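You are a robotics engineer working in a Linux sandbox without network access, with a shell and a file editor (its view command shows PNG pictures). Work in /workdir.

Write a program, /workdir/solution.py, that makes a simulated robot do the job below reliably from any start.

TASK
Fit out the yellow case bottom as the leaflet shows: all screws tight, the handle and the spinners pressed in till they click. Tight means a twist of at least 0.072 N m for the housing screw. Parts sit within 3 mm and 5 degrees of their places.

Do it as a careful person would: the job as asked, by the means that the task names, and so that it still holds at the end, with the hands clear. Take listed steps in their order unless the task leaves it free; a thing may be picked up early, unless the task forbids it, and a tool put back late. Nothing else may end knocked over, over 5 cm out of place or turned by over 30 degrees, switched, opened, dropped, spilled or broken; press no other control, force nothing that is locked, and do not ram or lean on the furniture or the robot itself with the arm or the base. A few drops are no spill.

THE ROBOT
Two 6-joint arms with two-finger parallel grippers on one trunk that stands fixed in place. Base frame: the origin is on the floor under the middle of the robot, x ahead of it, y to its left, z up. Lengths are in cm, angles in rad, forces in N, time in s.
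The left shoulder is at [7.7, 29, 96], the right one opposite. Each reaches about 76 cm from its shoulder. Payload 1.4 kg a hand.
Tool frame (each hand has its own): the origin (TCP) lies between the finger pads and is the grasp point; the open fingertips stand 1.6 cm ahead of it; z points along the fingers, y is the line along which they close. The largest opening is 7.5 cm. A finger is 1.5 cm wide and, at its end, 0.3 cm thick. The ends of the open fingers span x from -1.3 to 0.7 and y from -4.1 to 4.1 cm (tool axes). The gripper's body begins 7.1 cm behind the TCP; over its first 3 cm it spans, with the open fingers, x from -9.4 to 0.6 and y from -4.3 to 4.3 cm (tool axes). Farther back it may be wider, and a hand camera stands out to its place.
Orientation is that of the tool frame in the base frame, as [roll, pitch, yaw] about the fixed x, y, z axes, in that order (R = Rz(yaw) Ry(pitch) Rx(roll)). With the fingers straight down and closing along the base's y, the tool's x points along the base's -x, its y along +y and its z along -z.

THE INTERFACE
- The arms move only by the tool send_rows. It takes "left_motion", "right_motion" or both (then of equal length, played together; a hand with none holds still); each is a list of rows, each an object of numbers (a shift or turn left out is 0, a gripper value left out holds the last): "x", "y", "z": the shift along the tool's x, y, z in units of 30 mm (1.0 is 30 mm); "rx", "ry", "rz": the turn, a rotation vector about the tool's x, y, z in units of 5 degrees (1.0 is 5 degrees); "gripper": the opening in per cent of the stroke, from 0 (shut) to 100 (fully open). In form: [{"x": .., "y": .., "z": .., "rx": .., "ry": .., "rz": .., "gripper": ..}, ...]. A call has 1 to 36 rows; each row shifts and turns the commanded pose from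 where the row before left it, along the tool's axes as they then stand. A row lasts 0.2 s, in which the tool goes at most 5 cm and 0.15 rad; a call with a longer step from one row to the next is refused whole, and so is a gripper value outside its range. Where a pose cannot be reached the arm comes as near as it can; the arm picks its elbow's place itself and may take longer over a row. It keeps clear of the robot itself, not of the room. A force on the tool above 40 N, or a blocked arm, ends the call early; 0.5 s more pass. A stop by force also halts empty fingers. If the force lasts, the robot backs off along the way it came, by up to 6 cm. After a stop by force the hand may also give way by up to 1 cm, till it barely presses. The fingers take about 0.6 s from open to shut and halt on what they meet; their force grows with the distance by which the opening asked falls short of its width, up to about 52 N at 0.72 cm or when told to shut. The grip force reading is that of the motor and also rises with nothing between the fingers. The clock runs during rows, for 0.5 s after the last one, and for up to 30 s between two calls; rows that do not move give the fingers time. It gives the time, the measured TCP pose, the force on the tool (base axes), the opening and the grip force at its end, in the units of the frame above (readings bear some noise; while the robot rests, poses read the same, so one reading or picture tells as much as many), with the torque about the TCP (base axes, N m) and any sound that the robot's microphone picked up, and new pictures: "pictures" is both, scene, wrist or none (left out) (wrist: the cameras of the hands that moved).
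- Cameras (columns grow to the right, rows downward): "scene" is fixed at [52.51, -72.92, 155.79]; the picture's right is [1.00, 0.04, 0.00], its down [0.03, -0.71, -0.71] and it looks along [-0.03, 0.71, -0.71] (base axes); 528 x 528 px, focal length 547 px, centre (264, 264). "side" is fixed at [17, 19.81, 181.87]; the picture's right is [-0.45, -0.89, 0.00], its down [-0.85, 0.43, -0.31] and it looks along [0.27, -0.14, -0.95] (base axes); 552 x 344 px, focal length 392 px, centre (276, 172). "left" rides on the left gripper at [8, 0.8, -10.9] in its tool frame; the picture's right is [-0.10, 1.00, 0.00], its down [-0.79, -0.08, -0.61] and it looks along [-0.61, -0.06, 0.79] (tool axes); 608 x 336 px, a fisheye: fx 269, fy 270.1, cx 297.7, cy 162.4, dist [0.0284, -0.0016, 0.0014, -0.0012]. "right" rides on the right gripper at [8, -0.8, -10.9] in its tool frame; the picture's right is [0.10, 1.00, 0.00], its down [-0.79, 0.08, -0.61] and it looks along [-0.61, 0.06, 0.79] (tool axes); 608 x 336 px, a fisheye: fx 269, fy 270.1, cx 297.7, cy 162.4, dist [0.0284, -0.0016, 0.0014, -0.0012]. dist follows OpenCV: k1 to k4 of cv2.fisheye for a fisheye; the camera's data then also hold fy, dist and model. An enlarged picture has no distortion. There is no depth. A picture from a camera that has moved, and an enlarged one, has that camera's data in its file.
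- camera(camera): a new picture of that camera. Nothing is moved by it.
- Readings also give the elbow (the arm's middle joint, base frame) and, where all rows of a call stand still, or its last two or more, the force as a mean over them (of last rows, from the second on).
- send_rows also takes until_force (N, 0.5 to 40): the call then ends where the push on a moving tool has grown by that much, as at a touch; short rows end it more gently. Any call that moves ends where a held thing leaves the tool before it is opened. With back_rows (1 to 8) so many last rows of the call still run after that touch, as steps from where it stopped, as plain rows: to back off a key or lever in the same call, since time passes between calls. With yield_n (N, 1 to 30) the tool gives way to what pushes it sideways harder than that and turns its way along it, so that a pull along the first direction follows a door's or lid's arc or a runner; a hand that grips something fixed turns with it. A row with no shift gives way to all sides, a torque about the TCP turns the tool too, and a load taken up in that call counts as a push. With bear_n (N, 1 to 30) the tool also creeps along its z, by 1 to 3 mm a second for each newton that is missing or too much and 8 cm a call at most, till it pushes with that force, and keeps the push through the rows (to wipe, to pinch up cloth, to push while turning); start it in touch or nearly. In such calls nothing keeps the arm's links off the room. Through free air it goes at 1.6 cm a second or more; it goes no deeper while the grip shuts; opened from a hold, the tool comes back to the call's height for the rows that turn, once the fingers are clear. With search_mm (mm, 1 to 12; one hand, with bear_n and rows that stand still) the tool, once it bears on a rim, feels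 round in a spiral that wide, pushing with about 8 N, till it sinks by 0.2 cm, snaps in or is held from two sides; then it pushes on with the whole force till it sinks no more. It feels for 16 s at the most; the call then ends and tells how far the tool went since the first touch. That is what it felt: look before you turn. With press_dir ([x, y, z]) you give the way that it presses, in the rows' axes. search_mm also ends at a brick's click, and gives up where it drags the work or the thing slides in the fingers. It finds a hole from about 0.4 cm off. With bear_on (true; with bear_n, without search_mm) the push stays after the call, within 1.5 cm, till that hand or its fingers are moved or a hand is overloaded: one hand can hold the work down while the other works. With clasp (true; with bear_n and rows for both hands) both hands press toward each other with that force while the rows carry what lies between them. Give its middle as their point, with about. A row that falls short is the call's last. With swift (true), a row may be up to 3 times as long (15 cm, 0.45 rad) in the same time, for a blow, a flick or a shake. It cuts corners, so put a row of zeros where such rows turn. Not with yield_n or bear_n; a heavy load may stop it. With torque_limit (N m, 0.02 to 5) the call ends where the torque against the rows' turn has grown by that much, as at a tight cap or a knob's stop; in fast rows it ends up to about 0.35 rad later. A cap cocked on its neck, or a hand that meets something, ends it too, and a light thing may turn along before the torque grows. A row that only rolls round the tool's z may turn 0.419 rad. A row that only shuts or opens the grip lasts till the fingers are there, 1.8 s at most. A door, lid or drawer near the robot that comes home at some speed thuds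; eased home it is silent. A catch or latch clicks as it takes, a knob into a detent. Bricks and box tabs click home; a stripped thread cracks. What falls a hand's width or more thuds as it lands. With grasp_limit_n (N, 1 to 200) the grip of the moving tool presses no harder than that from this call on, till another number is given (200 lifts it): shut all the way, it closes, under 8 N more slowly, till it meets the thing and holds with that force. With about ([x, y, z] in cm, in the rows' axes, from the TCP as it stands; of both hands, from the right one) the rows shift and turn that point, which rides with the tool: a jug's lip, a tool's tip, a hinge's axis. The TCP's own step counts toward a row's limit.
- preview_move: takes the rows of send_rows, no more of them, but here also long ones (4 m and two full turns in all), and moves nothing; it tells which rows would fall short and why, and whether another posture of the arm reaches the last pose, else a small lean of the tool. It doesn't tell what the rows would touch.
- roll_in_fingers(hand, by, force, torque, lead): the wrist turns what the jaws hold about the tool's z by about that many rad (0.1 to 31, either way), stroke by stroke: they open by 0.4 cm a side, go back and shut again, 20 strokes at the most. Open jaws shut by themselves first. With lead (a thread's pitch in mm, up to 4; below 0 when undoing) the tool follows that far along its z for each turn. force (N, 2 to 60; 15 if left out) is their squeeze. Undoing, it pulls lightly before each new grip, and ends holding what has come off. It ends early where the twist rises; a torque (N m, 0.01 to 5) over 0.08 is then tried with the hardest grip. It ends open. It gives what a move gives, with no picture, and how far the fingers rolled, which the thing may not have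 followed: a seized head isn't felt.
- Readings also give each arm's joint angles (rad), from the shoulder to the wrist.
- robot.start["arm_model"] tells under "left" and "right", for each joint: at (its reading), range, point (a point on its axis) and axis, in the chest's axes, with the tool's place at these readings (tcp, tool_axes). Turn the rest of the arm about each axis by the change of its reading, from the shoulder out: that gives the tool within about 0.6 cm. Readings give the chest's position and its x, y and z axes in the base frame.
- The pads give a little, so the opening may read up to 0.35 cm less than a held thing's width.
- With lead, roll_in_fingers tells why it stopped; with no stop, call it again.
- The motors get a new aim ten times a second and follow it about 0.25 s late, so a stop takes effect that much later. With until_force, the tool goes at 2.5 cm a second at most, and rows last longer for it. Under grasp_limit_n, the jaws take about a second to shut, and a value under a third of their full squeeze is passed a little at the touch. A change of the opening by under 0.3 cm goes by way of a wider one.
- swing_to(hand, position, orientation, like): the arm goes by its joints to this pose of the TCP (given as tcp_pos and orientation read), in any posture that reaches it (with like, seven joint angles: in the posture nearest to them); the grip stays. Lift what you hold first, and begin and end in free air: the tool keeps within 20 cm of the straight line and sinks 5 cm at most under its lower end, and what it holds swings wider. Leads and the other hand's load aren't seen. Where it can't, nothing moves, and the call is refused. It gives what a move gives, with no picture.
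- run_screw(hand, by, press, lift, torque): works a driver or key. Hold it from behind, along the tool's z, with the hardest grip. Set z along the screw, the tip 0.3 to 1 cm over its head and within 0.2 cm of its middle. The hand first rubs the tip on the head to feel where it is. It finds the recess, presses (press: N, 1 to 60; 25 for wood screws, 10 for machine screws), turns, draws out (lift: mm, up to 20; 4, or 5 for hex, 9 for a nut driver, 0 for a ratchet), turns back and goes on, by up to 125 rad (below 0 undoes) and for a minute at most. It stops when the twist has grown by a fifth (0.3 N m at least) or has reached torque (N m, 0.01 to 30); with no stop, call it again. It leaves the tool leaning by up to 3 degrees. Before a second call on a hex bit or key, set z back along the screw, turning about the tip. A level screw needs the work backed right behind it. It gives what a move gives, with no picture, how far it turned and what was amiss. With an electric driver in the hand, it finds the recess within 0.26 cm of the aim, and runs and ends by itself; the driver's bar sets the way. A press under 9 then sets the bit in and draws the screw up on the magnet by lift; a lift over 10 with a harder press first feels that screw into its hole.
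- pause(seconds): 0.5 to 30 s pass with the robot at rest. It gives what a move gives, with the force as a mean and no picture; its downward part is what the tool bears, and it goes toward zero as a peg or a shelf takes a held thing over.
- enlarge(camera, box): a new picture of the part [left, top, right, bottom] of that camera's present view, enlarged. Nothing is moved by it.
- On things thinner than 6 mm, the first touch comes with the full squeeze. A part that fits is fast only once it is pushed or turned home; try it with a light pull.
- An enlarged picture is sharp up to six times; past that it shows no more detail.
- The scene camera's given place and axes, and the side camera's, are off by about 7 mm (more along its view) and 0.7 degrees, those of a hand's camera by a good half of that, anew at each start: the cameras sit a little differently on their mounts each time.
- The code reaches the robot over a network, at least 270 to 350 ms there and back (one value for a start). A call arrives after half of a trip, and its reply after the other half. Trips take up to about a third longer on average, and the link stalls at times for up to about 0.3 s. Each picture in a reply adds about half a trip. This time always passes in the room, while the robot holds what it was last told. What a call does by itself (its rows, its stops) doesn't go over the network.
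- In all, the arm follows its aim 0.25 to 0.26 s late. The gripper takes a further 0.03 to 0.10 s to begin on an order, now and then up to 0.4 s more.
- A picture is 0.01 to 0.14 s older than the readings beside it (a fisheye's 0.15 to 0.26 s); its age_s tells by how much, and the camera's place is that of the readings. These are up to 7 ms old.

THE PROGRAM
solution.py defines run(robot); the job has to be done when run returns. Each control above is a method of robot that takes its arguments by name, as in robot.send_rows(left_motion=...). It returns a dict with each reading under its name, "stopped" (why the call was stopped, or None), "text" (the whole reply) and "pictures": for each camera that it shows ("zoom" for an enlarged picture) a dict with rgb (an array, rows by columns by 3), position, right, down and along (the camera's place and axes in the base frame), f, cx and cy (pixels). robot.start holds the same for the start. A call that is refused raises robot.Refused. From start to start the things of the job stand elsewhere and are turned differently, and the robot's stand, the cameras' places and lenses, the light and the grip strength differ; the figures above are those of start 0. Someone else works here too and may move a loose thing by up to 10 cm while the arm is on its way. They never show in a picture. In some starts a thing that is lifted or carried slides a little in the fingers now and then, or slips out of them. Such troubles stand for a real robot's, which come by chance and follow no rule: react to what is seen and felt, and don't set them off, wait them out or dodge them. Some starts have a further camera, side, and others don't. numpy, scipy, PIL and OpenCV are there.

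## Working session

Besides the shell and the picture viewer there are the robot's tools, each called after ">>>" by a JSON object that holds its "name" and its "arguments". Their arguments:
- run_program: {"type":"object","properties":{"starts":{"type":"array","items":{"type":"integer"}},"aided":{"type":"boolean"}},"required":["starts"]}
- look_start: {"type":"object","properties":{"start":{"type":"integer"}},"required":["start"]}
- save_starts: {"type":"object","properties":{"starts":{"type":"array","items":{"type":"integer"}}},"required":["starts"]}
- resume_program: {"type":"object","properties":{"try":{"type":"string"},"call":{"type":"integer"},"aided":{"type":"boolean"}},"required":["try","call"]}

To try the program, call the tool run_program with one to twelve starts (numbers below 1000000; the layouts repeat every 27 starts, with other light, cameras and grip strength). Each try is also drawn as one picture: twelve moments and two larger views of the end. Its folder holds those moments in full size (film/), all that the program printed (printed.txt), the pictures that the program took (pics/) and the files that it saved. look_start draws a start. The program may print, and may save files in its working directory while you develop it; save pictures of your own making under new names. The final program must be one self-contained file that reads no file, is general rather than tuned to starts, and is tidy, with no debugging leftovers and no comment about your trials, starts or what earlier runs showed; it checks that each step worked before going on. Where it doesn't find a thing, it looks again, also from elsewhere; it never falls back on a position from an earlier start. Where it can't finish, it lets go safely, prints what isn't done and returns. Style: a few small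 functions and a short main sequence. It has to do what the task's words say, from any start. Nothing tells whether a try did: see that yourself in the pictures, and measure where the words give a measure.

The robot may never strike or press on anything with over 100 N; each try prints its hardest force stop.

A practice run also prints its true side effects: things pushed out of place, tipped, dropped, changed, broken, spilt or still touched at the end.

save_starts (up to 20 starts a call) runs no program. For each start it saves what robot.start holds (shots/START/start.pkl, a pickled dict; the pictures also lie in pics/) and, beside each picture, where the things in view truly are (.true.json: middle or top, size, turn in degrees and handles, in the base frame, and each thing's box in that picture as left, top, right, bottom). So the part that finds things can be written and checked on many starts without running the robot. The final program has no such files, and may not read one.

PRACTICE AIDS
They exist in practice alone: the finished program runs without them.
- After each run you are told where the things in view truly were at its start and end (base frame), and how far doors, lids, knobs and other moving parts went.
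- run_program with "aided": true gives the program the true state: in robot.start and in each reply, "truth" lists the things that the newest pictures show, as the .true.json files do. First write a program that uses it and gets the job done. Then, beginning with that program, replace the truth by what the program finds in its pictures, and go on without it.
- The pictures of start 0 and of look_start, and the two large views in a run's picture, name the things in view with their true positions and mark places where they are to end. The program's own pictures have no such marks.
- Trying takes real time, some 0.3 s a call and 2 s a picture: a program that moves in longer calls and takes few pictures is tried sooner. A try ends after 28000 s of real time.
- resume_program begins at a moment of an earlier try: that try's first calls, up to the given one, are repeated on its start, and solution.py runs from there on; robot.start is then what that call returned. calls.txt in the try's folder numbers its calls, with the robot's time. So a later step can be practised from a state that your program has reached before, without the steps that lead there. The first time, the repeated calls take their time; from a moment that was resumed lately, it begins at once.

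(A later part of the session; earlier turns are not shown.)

```bash
cd /workdir && cat src/d_arm.py src/e_bench.py
```

```text
# ---------------------------------------------------------------- the arms

class Trouble(Exception):
    """A step didn't work out."""


EASY_POSTURE = np.array([0.0, 0.7, 1.2, 0.7, 1.57, 0.0])
STIFFNESS = np.array([8000, 8000, 8000, 1000, 1000, 1000])  # N cm per rad
FRICTION = np.array([0.007, 0.018, 0.012, 0.009, 0.008, 0.007])  # rad by which a joint trails its aim
SHAKE = np.array([0.007, 0.03, -0.025, -0.012, 0.009, 0.008])
PLAY = np.array([0.12, 0.04, 0.04, 0.04, 0.12, 0.12]) * DEG  # slack that the readings don't show
STRETCHED = 0.55  # elbow angle under which the arm is hard to steer
WIDE, SHUT = 7.5, 0.25


class Chain:
    """The joints of one arm, from the robot's own model of it."""

    def __init__(self, start, side):
        model = start["arm_model"][side]
        chest = frame(np.transpose(start["chest axes"]), start["chest position"])
        self.moving = np.flatnonzero(np.ptp(model["range"], axis=1) > 0)
        self.rest, self.limits = np.array(model["at"])[self.moving], np.array(model["range"])[self.moving].T
        self.axes = unit(np.array(model["axis"])[self.moving] @ chest[:3, :3].T)
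        self.points = apply(chest, model["point"])[self.moving]
        self.tool = chest @ frame(np.transpose(model["tool_axes"]), model["tcp"])

    def forward(self, q):
        """Tool poses, Jacobians and joint places for rows of joint angles."""
        T, axes, points = np.tile(np.eye(4), (len(q), 1, 1)), [], []
        for axis, point, angle in zip(self.axes, self.points, (q - self.rest).T):
            axes.append(T[:, :3, :3] @ axis)
            points.append(T[:, :3, :3] @ point + T[:, :3, 3])
            T[:, :3, :3] = T[:, :3, :3] @ Rotation.from_rotvec(np.outer(angle, axis)).as_matrix()
            T[:, :3, 3] = points[-1] - T[:, :3, :3] @ point
        T, axes, points = T @ self.tool, np.stack(axes, axis=1), np.stack(points, axis=1)
        return T, np.concatenate([np.cross(axes, T[:, None, :3, 3] - points), axes], axis=2).transpose(0, 2, 1), points

    def pose(self, q):
        return self.forward(q[None])[0][0]

    def jacobian(self, q):
        return self.forward(q[None])[1][0]

    def within(self, q):
        """Joint angles kept clear of the joints' ends and of a straight elbow."""
        return np.clip(q, np.where(np.arange(6) == 2, STRETCHED - 0.13, self.limits[0] + 0.03), self.limits[1] - 0.03)

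    def inverse(self, targets, seed=EASY_POSTURE, rounds=40, elbow=0.0):
        """Joint angles for many tool poses, with the elbow bent by so much at least, and how far each falls short (cm)."""
        targets, weight = np.reshape(targets, (-1, 4, 4)), np.array([1, 1, 1, 20, 20, 20])
        q, short, change = np.tile(seed, (len(targets), 1)), np.ones(len(targets)), np.ones(len(targets))
        low, high = np.where(np.arange(6) == 2, elbow, self.limits[0]), self.limits[1]
        for _ in range(rounds):
            busy = np.flatnonzero(change > 1e-5)
            if len(busy):
                T, J, _ = self.forward(q[busy])
                turn = Rotation.from_matrix(targets[busy, :3, :3] @ T[:, :3, :3].transpose(0, 2, 1)).as_rotvec()
                miss, Jt = np.c_[targets[busy, :3, 3] - T[:, :3, 3], turn] * weight, J.transpose(0, 2, 1) * weight
                for _ in range(2):
                    step = np.linalg.solve(Jt @ Jt.transpose(0, 2, 1) + 0.3 * np.eye(6), Jt @ miss[..., None])[..., 0]
                    Jt = Jt * np.where(step < 0, q[busy] > low, q[busy] < high)[..., None]
                change[busy], short[busy] = np.abs(step).max(axis=1), np.linalg.norm(miss, axis=1)
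                q[busy] = np.clip(q[busy] + step / np.maximum(change[busy, None] / 0.4, 1), low, high)
        return q, short


def shaken(aims, levels):
    """Aims with a to-and-fro of every joint added, which frees the joints from their friction."""
    return aims + np.outer(levels * (-1.0) ** np.arange(len(levels))[::-1], SHAKE)


class Arm:
    """An arm with its gripper and camera. Poses are true ones: those read, corrected by the measured offsets."""

    def __init__(self, robot, side):
        self.robot, self.side, self.chain = robot, side, Chain(robot.start, side)
        self.offsets, self.mount = np.zeros(6), np.eye(4)
        self.held, self.hold, self.grip, self.parked, self.clicks = None, None, np.eye(4), False, 0
        self.read(robot.start)
        self.aim = self.q
        self.lens = inv(self.pose) @ camera_pose(robot.start["pictures"][side])
        self.fisheye = View(robot.start["pictures"][side], np.eye(4))

    def read(self, reply):
        def value(name):
            return np.array(reply[f"{self.side}_{name}"])
        T = frame(Rotation.from_euler("xyz", value("orientation")).as_matrix(), value("tcp_pos"))
        self.q = self.chain.inverse(T, value("joint angles")[self.chain.moving])[0][0]
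        self.width, self.force, self.reply = float(value("width")), value("contact_force"), reply
        self.clicks += sum(line.count("snap") + line.count("click") for line in reply["text"].splitlines() if line.startswith("heard"))
        if self.held and (self.width > SHUT or reply.get("stopped")):
            self.held.T = self.pose @ self.grip

    @property
    def fumbled(self):
        """Whether the held thing has left its place between the pads."""
        return bool(self.held) and abs(self.width - self.hold.width + 0.1) > 0.55

    @property
    def pose(self):
        return self.chain.pose(self.q + self.offsets)

    def aims(self, poses, forces=(0, 0, 0), at=None):
        """Aims for the joints that bring the tool to the poses, there to push with the forces at a point."""
        q = self.chain.inverse(poses, self.q, elbow=STRETCHED)[0]
        T, J, _ = self.chain.forward(q)
        forces = np.atleast_2d(forces) + np.zeros((len(q), 3))
        torques = np.cross(0 * T[:, :3, 3] if at is None else at - T[:, :3, 3], forces)
        return q - self.offsets + (np.c_[forces, torques][:, None] @ J)[:, 0] / STIFFNESS

    def anchor(self, q):
        """Go to an aim by the joints; the robot's commanded pose is then known exactly, whatever it was before."""
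        goal, like = self.chain.pose(q), np.zeros(7)
        like[self.chain.moving] = q
        angles = Rotation.from_matrix(goal[:3, :3]).as_euler("xyz")
        try:
            self.read(self.robot.swing_to(hand=self.side, position=goal[:3, 3].tolist(), orientation=angles.tolist(), like=like.tolist()))
        except self.robot.Refused as refusal:
            raise Trouble(f"the {self.side} arm can't swing: {refusal}")
        self.aim = self.q if self.reply["stopped"] else q

    def swing(self, T):
        self.anchor(self.chain.within(self.chain.inverse(T, elbow=STRETCHED)[0][0] - self.offsets))
        self.play([self.aim] * 3)

    def play(self, aims, opening=None, pace=1.0, **options):
        """Send the joints through the aims, one row each, or more where a step is too long for the pace."""
        path, openings = [self.aim], []
        for aim, width in zip(self.chain.within(aims), np.broadcast_to(opening, len(aims))):
            move = self.chain.jacobian((path[-1] + aim) / 2) @ (aim - path[-1])
            size = max(np.linalg.norm(move[:3]) / 4, np.linalg.norm(move[3:]) / 0.13, np.abs(aim - path[-1]).max() / 0.2)
            path += list(np.linspace(path[-1], aim, int(size / pace) + 2)[1:])
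            openings += [width] * (int(size / pace) + 1)
        poses, rows = self.chain.forward(np.array(path))[0], []
        for step, width in zip(inv(poses[:-1]) @ poses[1:], openings):
            values = np.r_[step[:3, 3] / 3, Rotation.from_matrix(step[:3, :3]).as_rotvec() / (5 * DEG)]
            rows.append(dict(zip(("x", "y", "z", "rx", "ry", "rz"), values.round(6).tolist())))
            if width is not None:
                rows[-1]["gripper"] = float(np.clip(width / WIDE, 0, 1) * 100)
        self.aim, self.parked = path[-1], False
        for first in range(0, len(rows), 36):
            self.read(self.robot.send_rows(**{f"{self.side}_motion": rows[first:first + 36]}, **options))
            if self.reply["stopped"]:
                self.aim = self.q
                raise Trouble(self.reply["stopped"])
            if any("out of reach" in key for key in self.reply):
                log('   SHORT', [(k, v) for k, v in self.reply.items() if 'reach' in k], self.q, path[-1])  #L
                self.anchor(self.chain.within(self.q))
                raise Trouble(f"the {self.side} arm fell short")
            if self.fumbled:
                self.aim = self.q
                raise Trouble(f"the {self.held.name} has slipped from the fingers")

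    def glide(self, T):
        """Go to T, shaking the joints less and less so that they end in the middle of their friction."""
        count = int(np.linalg.norm(gap(self.pose, T)[:3]) / 0.6)
        aims = self.aims(np.array([*between(self.pose, T, count + 1)] + [T] * 10))
        self.play(shaken(aims, np.r_[[1.6] * count, np.linspace(2, 0.5, 10), 0]))
        bound = np.array([0.35] * 3 + [0.01] * 3)
        self.aim = self.aims(nudged(T, 0.4 * np.clip(gap(T, self.pose), -bound, bound)))[0]
        log('    glide', gap(T, self.pose) * [1, 1, 1, 57, 57, 57], 'q2 %.2f' % self.q[2], 'F', self.force)  #L

    def settle(self, T, within, weights=np.eye(3), tries=4):
        """Come to rest at T in free air, as exactly as the readings tell."""
        for _ in range(tries):
            self.glide(T)
            miss = gap(self.pose, T)
            if np.linalg.norm(weights @ miss[:3]) < within:
                break
        if np.linalg.norm(weights @ miss[:3]) > 0.9 or np.linalg.norm(miss[3:]) > 5 * DEG:
            raise Trouble(f"the {self.side} hand doesn't get to its place")

    def leading(self, poses, forces=(0, 0, 0), at=None):
        """Aims that draw the tool from the first pose through the others, running ahead by the joints' friction."""
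        leads = [0 * FRICTION]
        for step in np.diff(self.aims(poses), axis=0):
            leads.append(np.clip(leads[-1] + 12 * step, -FRICTION, FRICTION))
        return self.aims(poses, forces, at) + [leads[1], *leads[1:]]

    def lift(self, height):
        """Go straight up."""
        T = raised(self.pose, height)
        aims = self.leading(np.array([self.pose, *between(self.pose, T, 2 + int(height / 0.7))]))
        self.play([*aims, aims[-1], self.aims(T)[0]], pace=0.5)
        log('    lift', gap(T, self.pose) * [1, 1, 1, 57, 57, 57], 'F', self.force, 'w', self.width)  #L

    def fall_line(self):
        """The tool's motion per cm of sinking when the shoulder alone turns, and that turn."""
        rates = self.chain.jacobian(self.q)[:3, 1]
        return rates / -rates[2], np.eye(6)[1] / -rates[2]

    def lower(self, height):
        """Come down to a height, or to a light touch, by the shoulder alone, which keeps the tool on a known line."""
        turn = self.fall_line()[1]
        aim = self.aims(self.pose)[0] + np.sign(turn) * 0.7 * FRICTION
        for step in range(4):
            left = self.pose[2, 3] - height
            if left > 0.1:
                self.play(np.linspace(aim, aim + 0.8 * left * turn, 3))
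                aim = self.aim
                log('    lower: left %.2f -> %.2f' % (left, self.pose[2, 3] - height), 'F', self.force)  #L
                if step and self.pose[2, 3] - height > max(0.6, left - 0.1):
                    return

    def bear(self, T, forces, at, level=1.0, **options):
        """Stay at T and push with one force after the other, shaking the joints."""
        aims = self.aims(np.array([T] * len(forces)), forces, at)
        self.play(shaken(aims, level * np.minimum(1, np.arange(len(aims))[::-1] / 3)), **options)
        log('    bear', forces[-1], gap(T, self.pose) * [1, 1, 1, 57, 57, 57], 'F', self.force, 'w', self.width)  #L

    def set_fingers(self, opening, force=200):
        self.play([self.aims(self.pose)[0]] * 2, opening, grasp_limit_n=force)

    def picture(self, point=None, radius=None):
        """The hand camera's whole picture, or one enlarged round a point, and the camera's true pose."""
        if point is None:
            picture = self.robot.camera(camera=self.side)["pictures"][self.side]
        else:
            local = apply(inv(self.pose @ self.mount @ self.lens), point)
            size = self.fisheye.size
            half = np.clip(self.fisheye.focal[0] * np.arctan(radius / np.linalg.norm(local)), 45, size[1] / 2 - 1)
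            centre = np.clip(self.fisheye.project(local), half, size - half - 1)
            corners = np.r_[centre - half, centre + half].astype(int).tolist()
            picture = self.robot.enlarge(camera=self.side, box=corners)["pictures"]["zoom"]
        read, crept = self.chain.pose(self.q), np.array(picture["position"]) - apply(self.chain.pose(self.q), self.lens[:3, 3])
        self.q = self.chain.inverse(nudged(read, np.r_[crept, 0, 0, 0]), self.q)[0][0]
        return picture, self.pose @ self.mount @ inv(self.chain.pose(self.q)) @ camera_pose(picture)


# ---------------------------------------------------------------- the bench and what is on it

CAMERA, CAMERA_TILT = np.array([8, 0, -10.9]), -0.66  # in the tool frame


class Thing:
    """A thing with its pose T, the thing that it sits on or in (None: the table or a hand), and its due pose there."""

    def __init__(self, name, shape, T, base=None):
        self.name, self.shape, self.T, self.base = name, shape, T, base
        self.local = inv(base.T) @ T if base else None
        self.spot = None  # where it was last put
        self.taken = self.fitted = self.lost = False
        self.stray = False  # it lies anywhere and anyhow, on its base or beside it
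        self.finds = []  # the poses in which it has been found after going astray


def hand_points(width):
    """Points on the skin of a gripper, in its tool frame; the fingers' ends come first."""
    ends = [(x, k * (width / 2 + y), z) for k in (-1, 1) for z, thick in ((1.6, 0.25), (0.7, 0.4), (-0.2, 0.55), (-1, 0.7))
            for x in np.linspace(0.6, -0.6 - 0.85 * (1.6 - z), 3) for y in (0, thick)]
    blades = [(x, k * (width / 2 + y), z) for k in (-1, 1) for z, thick in ((-2.5, 1.3), (-4, 1.9), (-5.3, 2.4))
              for x in np.linspace(0.6, -0.6 - 0.85 * (1.6 - z), 3) for y in (0, thick)]
    body = box((0.6, -4.4, -9.4), (-4.5, -1.5, 1.5, 4.5), (-5.5, -10, -16))
    camera = CAMERA + box((-1.4, 1.4), (-2.1, 0, 2.1), (-2.6, 0.2)) @ pose(turn=(0, CAMERA_TILT, 0))[:3, :3].T
    return np.array(ends), np.vstack([blades, body, camera])


class Bench:
    """Both arms and all that is known of the things on the table."""

    def __init__(self, robot):
        self.robot, self.things, self.table = robot, [], 74.0
        self.setbacks, self.dice = 0, np.random.default_rng(0)
        self.arms = self.left, self.right = Arm(robot, "left"), Arm(robot, "right")

    def add(self, name, shape, T, base=None):
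        self.things.append(Thing(name, shape, T, base))
        return self.things[-1]

    def named(self, name):
        return [thing for thing in self.things if thing.name == name]

    def bearers(self, thing):
        """The thing and all that it sits on, the lowest first."""
        return self.bearers(thing.base) + [thing] if thing else []

    def riders(self, thing):
        direct = [other for other in self.things if other.base is thing]
        return direct + [rider for other in direct for rider in self.riders(other)]

    def put(self, thing, T):
        """Note a new pose of a thing; what sits on it goes along."""
        change = T @ inv(thing.T)
        for other in [thing] + self.riders(thing):
            other.T = change @ other.T

    def whole(self, thing):
        """The shape of a thing with all that sits on it."""
        return joined([(other.shape, inv(thing.T) @ other.T) for other in [thing] + self.riders(thing) if other is thing or not other.stray])

    def landmark(self, point):
        """The case or rack that is nearest to a point, if one is near."""
        def distance(thing):
            local = apply(inv(thing.T), point)
            return np.linalg.norm(local - np.clip(local, thing.shape.low, thing.shape.high))
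        nearest = min((thing for thing in self.things if thing.name == "case" or "rack" in thing.name), key=distance)
        return nearest if distance(nearest) < 5 else None

    def whim(self, size=None):
        """Chance costs that make a choice come out differently after a setback."""
        return self.dice.random(size) * min(1.0, 0.3 * self.setbacks)

    def upright(self, thing):
        return flat(*thing.T[:2, 3], self.table, yaw_of(thing.T))

    def clearance(self, points, without=()):
        """Least distance of each set of points from the table and the things."""
        least = points[..., 2] - self.table
        for thing in self.things:
            if thing not in without:
                local, shape = apply(inv(thing.T), points), thing.shape
                near = np.all((local > shape.low - 4) & (local < shape.high + 4), axis=-1)
                beyond = np.maximum(shape.boxes[:, 0] - local[near, None], local[near, None] - shape.boxes[:, 1])
                distance = np.linalg.norm(np.maximum(beyond, 0), axis=2) + np.minimum(beyond.max(axis=2), 0)
                least[near] = np.minimum(least[near], distance.min(axis=1))
        return least.min(axis=-1)

    # ---- moving about

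    def room(self, arm, poses):
        """Clearance of the hand and what it holds at each of the poses."""
        points = np.vstack(hand_points(arm.width))
        if arm.held:
            points = np.vstack([points, apply(arm.grip, arm.held.shape.points[::7])])
        return self.clearance(placed(poses, points), [arm.held])

    def park(self, arm):
        if not arm.parked:
            side = 1 if arm is self.left else -1
            self.travel(arm, raised(arm.pose, 4), make_way=False)
            self.travel(arm, hand((26, side * 42, 101), side * 0.5, 0), make_way=False)
            arm.swing(hand((26, side * 42, 101), side * 0.5, 0))
            arm.parked = True

    def travel(self, arm, T, opening=None, make_way=True):
        """Go to T, up and over whatever is in the way, with the other arm stood aside."""
        if make_way:
            self.park(self.right if arm is self.left else self.left)
        here, aim = arm.pose, arm.aims(T)[0]
        needed = min(2.0, *(self.room(arm, np.array([here, T])) - 0.1))
        for top in min(here[2, 3], T[2, 3]) + np.arange(0, 30, 1.5):
            ends = [raised(end, max(0, top - end[2, 3])) for end in (here, T)]
            up, down = arm.aims(between(here, ends[0], 2)), arm.aims(between(T, ends[1], 2))[::-1]
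            room = self.room(arm, arm.chain.forward(np.linspace(up[-1], down[0], 30) + arm.offsets)[0])
            if room.min() > needed and (room[3:-3].min() > 2.0 or np.linalg.norm(gap(here, T)[:2]) < 3):
                break
        aims = [*up] * int(ends[0][2, 3] > here[2, 3]) + [*down] * int(ends[1][2, 3] > T[2, 3]) + [aim] * 3
        arm.play(aims, opening, pace=0.6 if arm.held else 0.9)

    def viewpoint(self, arm, point, distance, turn=0.0, least_tilt=0):
        """The steepest pose in reach from which the hand camera sees a point just clear of the fingers."""
        outward = point - arm.chain.points[0]
        heading, sight = np.arctan2(outward[1], outward[0]) + turn, arm.lens[:3, 3] + distance * unit(np.array([-0.45, 0, 1]))
        poses = np.array([hand(point, heading, tilt * DEG) @ pose(-sight) for tilt in range(least_tilt, 65, 5)])
        short = arm.chain.inverse(poses, elbow=STRETCHED)[1]
        cramped = np.linalg.norm((placed(poses, CAMERA[None])[:, 0] - arm.chain.points[0])[:, :2], axis=1) < 14
        return poses[np.argmin(short + 5 * (cramped | (self.room(arm, poses) < 3)) + 0.01 * np.arange(len(poses)))]

    # ---- looking

    def look(self, arm, point=None, radius=None):
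        picture, camera = arm.picture(point, radius)
        view = View(picture, camera)
        view.gripper = gripper(arm.pose, arm.width)
        return view

    def measure(self, view, thing, prior, spread, enough):
        """Fit a thing in a view, where the gripper and the other things may hide parts of it; a rack goes with its parts."""
        change, riders, rack = prior @ inv(thing.T), self.riders(thing), "rack" in thing.name
        view.others = view.gripper + [(other.shape, change @ other.T if other in riders else other.T) for other in self.things
                                      if other is not thing and not other.lost and not (rack and other in riders and not other.stray)]
        return best_fit([view], self.whole(thing) if rack else thing.shape, prior, spread, enough)


def placed(poses, points):
    return points @ poses[:, :3, :3].transpose(0, 2, 1) + poses[:, None, :3, 3]


def find_case(bench):
    """Roughly place the case from the room's cameras, with the arms out of the way if need be."""
    for cameras in (["scene"], ["scene", "left", "right"]):
        for camera in cameras:
            picture = bench.robot.camera(camera=camera)["pictures"][camera]
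            view = View(picture, camera_pose(picture))
            for guess in scan(view, CASE, flat(z=bench.table), (55, 0), 35, 2):
                T, match, _ = fit([view], CASE, guess, loose(2, 6, 1.5, 1))
                if match > 0.5:
                    return bench.add("case", CASE, flat(*T[:2, 3], bench.table, yaw_of(T) % np.pi - np.pi))
        for arm in bench.arms:
            bench.park(arm)
    raise Trouble("the case is not to be seen")


def measure_mount(arm, views):
    """Where the camera really sits on the hand, from the fingers in its pictures."""
    shapes = gripper(np.eye(4), arm.width)
    for view in views:
        view.others = shapes[2:]
    arm.mount = inv(best_fit(views, joined(shapes[:2]), np.eye(4), seen_from(arm.lens[:3, 3], np.eye(4), 0.4, 0.4), 0.6)[0])


def solve_offsets(bench, case, sightings):
    """Joint offsets of both arms and the pose of the case that agree best with all sightings of it."""
    start = np.r_[case.T[:3, 3], yaw_of(case.T)]

    def misses(x):
        out = [x[:12] / (1.5 * DEG), (x[12:] - start) / (2, 2, 1, 2 * DEG)]
        for arm, q, seen, whiten in sightings:
            offsets = x[:6] if arm is bench.left else x[6:12]
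            out.append(whiten @ gap(arm.chain.pose(q + offsets) @ seen, flat(*x[12:])))
        return np.concatenate(out)
    x = least_squares(misses, np.r_[bench.left.offsets, bench.right.offsets, start], loss="soft_l1", f_scale=2, x_scale="jac").x
    bench.left.offsets, bench.right.offsets, bench.table, case.T = x[:6], x[6:12], x[14], flat(*x[12:])


def calibrate(bench, case):
    """Each hand camera looks at the case from several sides, to learn how far the readings are off."""
    sightings = []
    for arm, end in ((bench.left, -1), (bench.right, 1)):
        tour = [((end * 4, 0), 34, 0, 0), ((end * 9, -4), 24, 0.5, 0), ((end * 9, 3), 24, -0.5, 10),
                ((0, 0), 24, 0, 35), ((end * 6, -3), 22, end * 0.9, 20), ((-end * 4, -2), 24, -end * 0.3, 20)]
        for stop, (spot, distance, turn, tilt) in enumerate(tour):
            goal, first = bench.viewpoint(arm, apply(case.T, (*spot, DECK)), distance, turn, tilt), stop == 0
            if first:
                bench.park(bench.right if arm is bench.left else bench.left)
                arm.swing(goal)
            else:
                bench.travel(arm, goal)
            picture, camera = arm.picture()
            if first:
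                measure_mount(arm, [View(picture, inv(arm.pose @ arm.mount) @ camera)])
                camera = arm.pose @ arm.mount @ inv(arm.chain.pose(arm.q)) @ camera_pose(picture)
            view = View(picture, camera, gripper(arm.pose, arm.width))
            T, match, covariance = best_fit([view], CASE, case.T, seen_from(view.eye, case.T, *((1.5, 3) if first else (0.6, 1))), 0.66, 10)
            if match > 0.6:
                slack = arm.chain.jacobian(arm.q) * PLAY
                slack[:3] += np.cross(slack[3:].T, T[:3, 3] - arm.pose[:3, 3]).T
                noise = 4 * covariance + slack @ slack.T + loose(0.03, 0.05) ** 2
                sightings.append((arm, arm.q, inv(arm.pose) @ T, inv(np.linalg.cholesky(noise))))
                solve_offsets(bench, case, sightings)
        if sum(sighting[0] is arm for sighting in sightings) < 3:
            raise Trouble(f"the {arm.side} hand's camera doesn't make out the case")


def pick_out(bench, view, shape, middle, wanted, least, without=(), hints=()):
    """Up to so many poses at which a view shows a shape standing on the table, other than where known things are."""
    view.others = view.gripper + [(thing.shape, thing.T) for thing in bench.things if thing not in without]
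    guesses = [*hints, *scan(view, shape, flat(z=bench.table), middle, 28, 3 + 3 * wanted)]
    fits, found = [fit([view], shape, guess, loose(1, 8, 0.3, 0.5)) for guess in guesses], []
    for T, match, _ in sorted(fits, key=lambda result: -result[1]):
        if len(found) < wanted and match > least and view.share_shown(shape, T) > least:
            found.append(T)
            view.others.append((shape, T))
    return found


STOCK = {"housing": (HOUSING, 4, None, None, []), "handle": (HANDLE, 1, None, None, []),
         "screw rack": (SCREW_RACK, 1, "screw", SCREW, SCREW_SLOTS), "bush rack": (BUSH_RACK, 1, "bush", BUSH, BUSH_SLOTS),
         "spinner rack": (SPINNER_RACK, 1, "spinner", SPINNER, SPINNER_SLOTS), "screwdriver": (DRIVER, 1, None, None, [])}


def survey(bench):
    """Look over the table, from place to place, till all the things are found."""
    def missing():
        return {name: entry[1] - len(bench.named(name)) for name, entry in STOCK.items() if entry[1] > len(bench.named(name))}
    for x, y in ((44, -28), (60, -32), (40, -4), (45, 28), (63, 33), (70, 42), (50, 45), (42, 5), (44, -42), (68, -42), (72, 25), (66, -20)):
        arm, middle = bench.left if y > 0 else bench.right, np.array([x, y, bench.table])
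        if set(missing()) - {"screwdriver"}:
            bench.travel(arm, bench.viewpoint(arm, middle, 34), WIDE)
            view = bench.look(arm)
            for name, wanted in missing().items():
                shape, _, part, part_shape, slots = STOCK[name]
                for T in pick_out(bench, view, joined([(shape, np.eye(4))] + [(part_shape, slot) for slot in slots]), middle, wanted, 0.72):
                    thing = bench.add(name, shape, T)
                    for slot in slots:
                        bench.add(part, part_shape, T @ slot, thing)
                    bench.put(thing, bench.upright(thing))
                    log('found', name, T[:3, 3], yaw_of(T) / DEG)  #L
    if set(missing()) - {"screwdriver"}:
        raise Trouble(f"not found on the table: {missing()}")
```

```bash
cd /workdir && cat src/f_plan.py src/g_act.py
```

```text
# ---------------------------------------------------------------- planning how a part gets to its place

class Hold:
    """A way to hold an upright part: where the pads meet it, how far the fingers reach below that, their heading and gap."""

    tilts = np.arange(0, 58, 3) * DEG

    def __init__(self, point, drop, heading, width, cost=0.0):
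        self.point, self.drop, self.heading, self.width, self.cost = np.array(point), drop, heading * DEG, width, cost
        self.opening = min(WIDE, width + (1.5 if width > 1 else 0.8))

    def tool(self, tilt):
        """The tool's pose in the part's axes."""
        back = self.drop * np.tan(tilt)
        ahead = (min(self.drop / np.tan(tilt + 1e-6), 1.2 / np.cos(tilt) - back) - back) / 2
        return flat(*self.point, self.heading) @ hand((-ahead, 0, -self.drop), 0, tilt) @ pose((-0.6, 0, -1.6))


class AnyHold(Hold):
    """A hold from any side, for a part that has fallen over; pad is the (x, z) of the pads' point in the tool frame."""

    tilts = np.arange(-126, 127, 6) * DEG

    def __init__(self, point, pad, heading, width, cost=0.5):
        super().__init__(point, 0.0, heading, width, cost)
        self.pad = pad

    def tool(self, tilt):
        return hand(self.point, self.heading, tilt) @ pose((-self.pad[0], 0, -self.pad[1]))


class Spot:
    """A place for a part: its pose in the axes of the thing that bears it (None: the table), and how deep it goes in there."""

    def __init__(self, base, local, depth=0.0):
        self.base, self.local, self.depth = base, local, depth

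    @property
    def T(self):
        return self.local if self.base is None else self.base.T @ self.local


HOLDS = {"housing": [Hold((BORE_X, 0, 1.6), 0.75, k * 90, 4.5) for k in (-1, 1)] + [Hold((1.2, 0, 1.5), 0.7, k, 5.6, 0.3) for k in (0, 180)]
         + [Hold((BORE_X, -k * 1.7, 1.8), 0.6, k * 90, 4.5, 0.4) for k in (-1, 1)],
         "handle": [Hold((x, 0, 2.8), 1.0, 0, 2.4, -0.1 * x) for x in (0, -1.5, -3)],
         "screw": [Hold((0, 0, 0.2), 0.3, 0, 0.9)],
         "bush": [Hold((0, 0, 0.2), 0.4, 0, 2.6)],
         "spinner": [Hold(AXLE, 2.0, k, 5.0) for k in (-90, 90)] + [Hold((1.0, 0, 3.8), 1.5, k, 4.3) for k in (0, 180)]}
ANY_HOLDS = {"housing": [AnyHold((BORE_X, 0, 1.1), (-0.1, 1.0), k, 5.6) for k in (0, 180)], "handle": [],
             "screw": [AnyHold((0, 0, 0.2), pad, 0, 0.9) for pad in ((-0.1, 1.45), (0.25, 1.42))],
             "bush": [AnyHold((0, 0, 0.2), (-0.1, 1.2), 0, 2.6)],
             "spinner": [AnyHold(AXLE, (-0.6, 0), k, 5.0 if k % 180 else 4.3) for k in (0, 90, 180, 270)]
             + [AnyHold(AXLE, (-0.3, 1.4), k, 5.0, 0.9) for k in (90, 270)]}
ROUND = ("screw", "bush")
NEAREST = 36  # nearer to the robot than this, nothing is put on the table
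RESTS = {"housing": [(0, 0, 0), (180, 0, 0), (0, 90, 0), (90, 0, 0), (-90, 0, 0)], "handle": [(0, 0, 0), (90, 0, 0), (180, 0, 0)],
         "screw": [(0, 0, 0), (180, 0, 0), (0, 78, 0)], "bush": [(0, 0, 0), (0, 67, 0), (180, 0, 0)],
         "spinner": [(0, 51, 0), (0, -99, 0), (90, 0, 0), (-90, 0, 0)]}


def like_poses(name, T):
    """The poses in which a part looks the same as at T."""
    count, level = (18, np.arctan2(T[2, 1], T[2, 0])) if name in ROUND else (1 + (name == "handle"), 0)
    return np.array([T @ flat(yaw=level + 2 * np.pi * k / count) for k in range(count)])


def yaws_for(name, T, step):
    """Turns about the vertical, so many degrees apart, as far as they make a difference to a part that lies like T."""
    return [flat(yaw=yaw * DEG) for yaw in range(0, 1 if name in ROUND and abs(T[2, 2]) > 0.99 else 360, step)]


def rests(part):
    """The ways in which a part can lie on a level surface: its pose with its middle at the origin, and half its height."""
    for turn in RESTS[part.name]:
        T = pose(turn=np.array(turn) * DEG)
        points = apply(T, part.shape.points)
        yield pose(-(points.min(axis=0) + points.max(axis=0)) / 2) @ T, np.ptp(points[:, 2]) / 2


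def bare_places(bench, part):
    """Close in front of each arm, the place on the table with the most room round it."""
    picture = bench.robot.start["pictures"]["scene"]
    view, rings = View(picture, camera_pose(picture)), lathe([(radius, 0) for radius in (1, 2, 3, 4.5, 7)], sides=12)
    for arm in bench.arms:
        places = box(np.arange(NEAREST, NEAREST + 11), arm.chain.points[0][1] + np.arange(-24, 25, 2), (bench.table,))
        bare = sample(view.tones, view.project(places[:, None] + rings[:48]))[..., BLUE].mean(axis=1)
        free = (bench.clearance((places[:, None] + rings + UP)[:, :, None], [part]) > 0.9).mean(axis=1)
        yield places[np.argmax(bare + free - 0.01 * np.linalg.norm(places - arm.chain.points[0], axis=1))]


def stands(bench, part, further):
    """Free places where a part can be set down on its way, to be taken anew; further ones are in its rack and on the table."""
    name, case = part.name, bench.named("case")[0]
    base_name, depth, seats = {"screw": ("housing", FLANGE, [flat(HOLE_X, 0, 1.14)]), "spinner": ("bush", 1.5, [flat(z=0.7)]),
                               "bush": ("case", 0, [flat(x, -6, DECK + 1.2) for x in (-3, 3)])}.get(name, ("case", 0, [flat(0, -5.5, DECK)]))
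    spots = [Spot(base, seat @ turn, depth) for base in bench.named(base_name) if base.fitted or base is case
             for seat in seats for turn in yaws_for(name, seat, 360 if name == "handle" else 30)]
    if further:
        spots += [Spot(rack, slot @ turn, rack.shape.high[2] - slot[2, 3] - part.shape.low[2]) for rack in bench.named(name + " rack")
                  for slot in STOCK[rack.name][4] for turn in yaws_for(name, slot, 60)]
        spots += [Spot(None, flat(*place + height * UP) @ turn @ T) for place in bare_places(bench, part)
                  for T, height in list(rests(part))[2 * (name == "screw"):] for turn in yaws_for(name, T, 45)]
    return [spot for spot in spots
            if bench.clearance(apply(raised(spot.T, 0.5), part.shape.points[::5]), [part] + bench.bearers(spot.base)) > 0.3]


def strain(bench, arm, poses, rise, opening, without):
    """How awkward it is for an arm to rise from each tool pose; infinite where that is out of reach or too near anything."""
    outward, incline = poses[:, :2, 3] - arm.chain.points[0][:2], np.abs(poses[:, 2, 1])
    askew = 1 - np.sum(unit(outward) * np.c_[poses[:, 1, 1], -poses[:, 0, 1]], axis=1)
    wrist = np.linalg.norm(outward - 17 * poses[:, :2, 2], axis=1)
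    costs, index = np.full(len(poses), np.inf), np.flatnonzero((askew < 1.4) & (wrist < 60) & (poses[:, 2, 2] < -0.25) & (incline < 0.5))
    q, short = arm.chain.inverse(np.r_[poses[index], raised(poses[index], rise)], rounds=12, elbow=STRETCHED)
    q, short = q.reshape(2, -1, 6), short.reshape(2, -1).max(axis=0)
    margin, elbow = np.minimum(q - arm.chain.limits[0], arm.chain.limits[1] - q).min(axis=(0, 2)), q[..., 2].min(axis=0)
    ok = (short < 0.02) & (margin > 0.12) & (elbow > STRETCHED + 0.05)
    if ok.any():
        index = index[ok]
        ends, body = (bench.clearance(placed(poses[index], points), without) for points in hand_points(opening))
        cost = (np.arccos(-0.999999 * poses[index, 2, 2]) / 0.9) ** 4 + 0.18 / (elbow[ok] - 0.5) + 0.03 / margin[ok]
        cost += 0.1 * askew[index] + 3 * incline[index] + 0.3 * (ends < 0.1) + 0.3 / np.maximum(body, 0.1) ** 2
        costs[index] = np.where((ends > 0.02) & (body > 0.4), cost + bench.whim(len(cost)), np.inf)
    return costs


def ways(bench, holds):
    return [(arm, hold, tilt) for hold in holds for arm in bench.arms for tilt in hold.tilts]


def reaches(bench, name, holds, T, rise, without):
    """For each of the ways to use the holds: the least strain of having a part at T, and the like pose that gives it."""
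    likes, rows = like_poses(name, T), []
    for hold in holds:
        poses = np.array([likes @ hold.tool(tilt) for tilt in hold.tilts]).reshape(-1, 4, 4)
        focus = apply(T, hold.point) - hold.drop * UP
        for arm in bench.arms:
            costs = strain(bench, arm, poses, rise, hold.opening, without) + hold.cost
            ok = np.flatnonzero(costs < np.inf)
            lines = focus + unit(placed(poses[ok], CAMERA[None]) - focus) * np.arange(0.8, 6, 0.5)[:, None]
            costs[ok] += bench.clearance(lines, without) < 0.2
            rows += list(costs.reshape(len(hold.tilts), -1))
    return np.min(rows, axis=1), likes[np.argmin(rows, axis=1)]


def plan(bench, parts, goal):
    """The first hop of the cheapest way, if any, for one of the parts to the goal: part, arm, hold, tilt, spot, and its turn there."""
    name, stray = parts[0].name, parts[0].stray
    holds, spots = HOLDS[name] + ANY_HOLDS[name] * stray, [goal] + stands(bench, parts[0], stray)
    ends = [reaches(bench, name, holds, spot.T, goal.depth + 1, parts if len(parts) == 1 else []) for spot in spots]
    starts = [reaches(bench, name, holds, part.T, goal.depth + 1, [part]) for part in parts]
    leaving = np.array([costs for costs, _ in ends])
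    arriving, onward = leaving + [[1 + (spot.base is None)] for spot in spots], np.r_[0, np.full(len(spots) - 1, np.inf)]
    for _ in range(4):
        onward = np.minimum(onward, (leaving + (arriving + onward[:, None]).min(axis=0)).min(axis=1))
    totals = np.array([costs + arriving + onward[:, None] + bench.whim() for costs, _ in starts])
    if totals.min() == np.inf:
        return None
    i, j, k = np.unravel_index(totals.argmin(), totals.shape)
    part, start = parts[i], starts[i][1][k]
    part.local, part.T = part.local @ inv(part.T) @ start if part.base else None, start
    arm, hold, tilt = ways(bench, holds)[k]  #L
    log('plan', name, part.T[:3, 3], '->', ends[j][1][k][:3, 3], spots[j].base.name if spots[j].base else 'table', 'goal' * int(j == 0), arm.side, type(hold).__name__, 'tilt %.0f' % (tilt / DEG),  #L
        'tool z', (start @ hold.tool(tilt))[:3, 2], (ends[j][1][k] @ hold.tool(tilt))[:3, 2], 'incline %.2f' % (start @ hold.tool(tilt))[2, 1], 'cost %.2f' % totals.min())  #L
    return part, *ways(bench, holds)[k], spots[j], inv(spots[j].T) @ ends[j][1][k]


def way_on(bench, arm, goal):
    """Where to put a part that is still held after a setback, if anywhere: the spot, and the part's turn there."""
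    part, best = arm.held, (np.inf, None)
    for spot in [goal] + stands(bench, part, True):
        likes = like_poses(part.name, spot.T)
        costs = strain(bench, arm, likes @ inv(arm.grip), spot.depth + 1, arm.hold.opening, [part])
        cost = costs.min() + (2 * bench.setbacks - 6 if spot is goal else (spot.base is None) + 2 * bench.whim())
        if cost < best[0]:
            best = (cost, (spot, inv(spot.T) @ likes[costs.argmin()]))
    return best[1]


# ---------------------------------------------------------------- picking and placing

SQUEEZE = {"housing": 40, "handle": 50, "screw": 30, "bush": 40, "spinner": 50}
PRESS = {"housing": 6, "screw": 6, "handle": 19, "bush": 3, "spinner": 19}
AIM = {"housing": 0.1, "handle": 0.08, "screw": 0.06, "bush": 0.07, "spinner": 0.07}


class Astray(Trouble):
    """A thing isn't where it was thought to be."""

    def __init__(self, thing):
        super().__init__(f"the {thing.name} isn't where it was")
        thing.lost = True


def slack(thing, again):
    """How far a thing may be from where it is expected, once what it sits on has been measured."""
    if thing.stray:
        spread = loose(0.25, 0, 0.15) if again else loose(0.5, 0, 0.35)
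        spread[2, 2] /= 2.5 if thing.base and thing.name in ROUND else 1
        spread[3:, 3:] = thing.T[:3, :3] * (4, 4, 0.3 if thing.name in ROUND else 4) * DEG
        return spread
    if thing.base is None:
        return loose(0.2, 0.6, 0.12, 0.25) if again else loose(0.5, 1.5 if thing.name == "case" else 3, 0.3, 0.4)
    if thing.name == "screw" and thing.base.name == "housing":
        return loose(0.04, 1, 0.2, 0.3 if thing.fitted else 3)
    if thing.fitted:
        return loose(0.12, 1.5, 0.03, 0.3)
    return loose(0.3, 3, 0.03, 0.3) if thing.base.name == "case" else loose(0.12, 3, 0.1, 1 + (thing.name == "spinner"))


def best_swing(view, T):
    """Fit a spinner whose wheels are at T while its stem may have swung round them."""
    tried = []
    for swing in range(-75, 76, 25):
        guess = T @ pose(AXLE, (0, swing * DEG, 0)) @ pose(-AXLE)
        found = best_fit([view], SPINNER, guess, seen_from(apply(T, AXLE), guess, 0.1, 8), tries=0)
        tried.append(((found[1] - 0.4) * len(Outline(view, SPINNER, found[0]).points) - 0.1 * abs(swing), found))
    return max(tried, key=itemgetter(0))[1]


def sight(bench, arm, thing, point, again=False):
    """Measure afresh where a thing is, and all that it sits on, in pictures round a point."""
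    view, doubt = None, np.zeros((6, 6))
    for other in bench.bearers(thing):
        if view is None or other.name == "screw":
            view = bench.look(arm, point, 4 if other.name == "screw" else 7)
        prior = other.T if other.stray else other.base.T @ other.local if other.base else other.T if again else bench.upright(other)
        own, lever = slack(other, again), seen_from((other.base or other).T[:3, 3], other.T, 1, 1 / DEG)
        doubt = own @ own.T + lever @ doubt @ lever.T
        enough = 0.6 if other.base or other.stray else 0.65 if other.name == "case" else 0.75
        T, match, covariance = bench.measure(view, other, prior, np.linalg.cholesky(doubt), enough)
        if other.stray and other.name == "spinner" and not again:
            T, match, _ = best_swing(view, T)
        if match > (0.25 if other.name in ROUND else 0.35 if other.name == "spinner" else 0.45):
            bench.put(other, T)
            doubt = covariance
        elif not other.fitted and (other is thing or view.share_shown(other.shape, prior) > 0.05):
            raise Astray(other)
    return view


def sight_held(bench, arm, view=None, doubt=0.13):
    """Measure how the held part lies between the pads."""
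    def spread(across, along, turns):
        axes = (arm.pose @ pose(turn=(0, CAMERA_TILT, 0)))[:3, :3]
        return np.kron(np.eye(2), axes) @ np.diag([across, 0.08, along, *np.multiply(turns, (6, 4, 6) if small else (1, 3, 1)) * DEG])
    part, small, T = arm.held, arm.held.name == "screw", arm.pose @ arm.grip
    if small or view is None:
        view = bench.look(arm, apply(T, part.shape.middle), max(3.5, 0.8 * np.max(part.shape.high - part.shape.low)))
    view.gripper = gripper(arm.pose, arm.width + 0.15)
    found = bench.measure(view, part, T, spread(doubt, 0.13 if small else doubt, doubt / 0.13), 0.6)
    if found[1] < (0.4 if part.name in ROUND else 0.55):
        slid = min(0.7, part.shape.high[2] / 4)
        found = max(found, bench.measure(view, part, raised(T, -slid), spread(slid, slid, (1, 3, 1)), 0.62), key=itemgetter(1))
    if part.name == "spinner" and (found[1] < 0.5 or doubt > 0.2):
        found = best_swing(view, found[0])
    log('    held', part.name, 'change', gap(T, found[0]) * [1, 1, 1, 57, 57, 57], 'w', arm.width)  #L
    if found[1] > 0.3:
        part.T, arm.grip = found[0], inv(arm.pose) @ found[0]


def headroom(part, T):
    """How far the hand has to rise from T for its fingers to be well over a part."""
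    return apply(part.T, part.shape.points)[:, 2].max() - apply(T, box((-0.6, 0.6), (0,), (1.6,)))[:, 2].min() + 1


def peck(arm, T, within, beyond, weights=np.eye(2)):
    """From just above, come down on T and so much beyond, if nothing is in the way."""
    line = arm.fall_line()[0]
    arm.settle(nudged(T, np.r_[-0.9 * line, 0, 0, 0]), within, weights @ np.c_[np.eye(2), line[:2]])
    arm.lower(T[2, 3] - beyond)


def pick(bench, arm, part, hold, tilt):
    """Take hold of a part and lift it a little."""
    def grasp():
        return part.T @ hold.tool(tilt)
    rise, stray = headroom(part, grasp()), part.stray
    bench.travel(arm, raised(grasp(), rise + 1.5), hold.opening + 1)
    sight(bench, arm, part, apply(part.T, hold.point))
    arm.glide(raised(grasp(), max(1.3, rise - 1 + 0.6 * stray)))
    sight(bench, arm, part, apply(part.T, hold.point), again=True)
    if hold.width < 3:
        arm.set_fingers(hold.opening)
    across = unit(grasp()[:2, 1])
    peck(arm, grasp(), AIM[part.name], 0.25 * (stray and part.name in ROUND), np.array([0.4 * across[::-1] * (1, -1), across]))
    log('   at part', gap(grasp(), arm.pose) * [1, 1, 1, 57, 57, 57])  #L
    if arm.pose[2, 3] < grasp()[2, 3] + max(0.3 + 0.2 * stray, 0.8 * hold.drop):
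        arm.set_fingers(0, 7)
        arm.set_fingers(0, SQUEEZE[part.name])
    log('   closed', arm.width, gap(grasp(), arm.pose) * [1, 1, 1, 57, 57, 57], arm.reply[arm.side + '_grip_force'])  #L
    if abs(arm.width - hold.width + 0.1) > min(0.35, hold.width / 4):
        snap(bench, arm, part.T[:3, 3], 5, f'miss{bench.robot.n}')  #L
        arm.set_fingers(hold.opening)
        arm.lift(rise)
        part.lost = stray
        raise Trouble(f"the {part.name} isn't between the fingers")
    middle = apply(inv(arm.pose) @ part.T, hold.point)
    arm.held, arm.hold, arm.grip = part, hold, pose((0, -middle[1], 0)) @ inv(arm.pose) @ part.T
    part.base, part.spot, part.taken, part.stray = None, None, True, False
    arm.lift(2.5)
    sight_held(bench, arm, doubt=0.25 if stray else 0.13)


def enter(bench, arm, spot, turn):
    """Start the held part into a spot; gives the tool pose that seats it."""
    def seat():
        return spot.T @ turn @ inv(arm.grip)

    def entered():
        log('   entered?', gap(seat(), arm.pose) * [1, 1, 1, 57, 57, 57], 'depth', spot.depth)  #L
        over = gap(seat(), arm.pose)
        return not spot.depth or over[2] < spot.depth - 0.22 and np.linalg.norm(over[:2]) < 0.6
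    bench.travel(arm, raised(seat(), spot.depth + 3))
    arm.clicks = 0
    sight_held(bench, arm, sight(bench, arm, spot.base, spot.T[:3, 3]) if spot.base else None)
    for _ in range(6):
        if spot.depth:
            arm.glide(raised(seat(), spot.depth + 1.1))
            sight_held(bench, arm, sight(bench, arm, spot.base, spot.T[:3, 3], again=True))
        peck(arm, raised(seat(), spot.depth + 0.5 * (not spot.base)), AIM[arm.held.name] if spot.depth else 0.3, 0.4 if spot.base else 1.2)
        if not entered():
            arm.bear(arm.pose, [(0, 0, -2.5)] * 6, spot.T[:3, 3], 0.7)
        if entered():
            return seat()
        arm.lift(0.8)
    raise Trouble(f"the {arm.held.name} doesn't go in")


def press(arm, seat, at, most):
    """Push toward the seat, harder whenever that brings nothing, up to so many newtons or till it clicks."""
    force = 3
    for _ in range(14):
        before = arm.pose[2, 3]
        try:
            arm.bear(raised(seat, before - seat[2, 3] - 0.2), [(0, 0, -force)] * 5, at, 0.7)
        except Trouble:
            break
        log('   press %.0f N: over seat %.2f' % (force, arm.pose[2, 3] - seat[2, 3]), 'clicks', arm.clicks)  #L
        if before - arm.pose[2, 3] < 0.15:
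            if force >= most or arm.clicks:
                break
            force = min(most, force + 4)
    arm.bear(arm.pose, [(0, 0, -1)] * 5, at, 0.8)


def place(bench, arm, spot, turn, final):
    """Put the held part on or into a spot, press it home if that is its final place, and take the hand away."""
    part, seat = arm.held, enter(bench, arm, spot, turn)
    if final:
        press(arm, seat, spot.T[:3, 3], PRESS[part.name])
        if not arm.clicks:
            sight_held(bench, arm, sight(bench, arm, spot.base, spot.T[:3, 3], again=True))
        log('  SEATED', part.name, 'over seat %.2f seen %.2f' % (arm.pose[2, 3] - seat[2, 3], part.T[2, 3] - spot.T[2, 3]), 'clicks', arm.clicks)  #L
        if not arm.clicks and part.T[2, 3] > spot.T[2, 3] + 0.2:
            raise Trouble(f"the {part.name} doesn't go home")
    elif spot.depth:
        arm.lower(seat[2, 3] + 0.4)
        log('  STAGED', part.name, 'over seat %.2f' % (arm.pose[2, 3] - seat[2, 3]), 'clicks', arm.clicks)  #L
    T = spot.T @ turn
    part.T = T if spot.depth else nudged(T, gap(T, part.T) * (1, 1, 0, 0, 0, 1))
    part.base, part.local, part.stray = spot.base, inv(spot.base.T) @ part.T if spot.base else None, not spot.base
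    arm.held, part.spot, part.fitted = None, spot, part.name == "spinner" and arm.clicks > 0
    arm.set_fingers(arm.hold.opening)
    arm.lift(headroom(part, arm.pose))
    snap(bench, arm, spot.T[:3, 3], 7, f'put{bench.robot.n}_{part.name}'); truth_of(bench, part)  #L


def let_go(bench, arm):
    """Open a hand that can't go on with its part, low over whatever is under it if the part is still there."""
    part, poses = arm.held, np.array([raised(arm.pose, -depth) for depth in np.arange(0, 40, 0.5)])
    poses = poses[:np.argmax(bench.room(arm, poses) < 0.6) + 1]
    arm.held, part.lost = None, True
    if arm.width > SHUT:
        arm.play(arm.aims(poses))
    part.T = raised(part.T, bench.table + 1 - part.T[2, 3])
    arm.set_fingers(arm.hold.opening)
    arm.lift(4)
```

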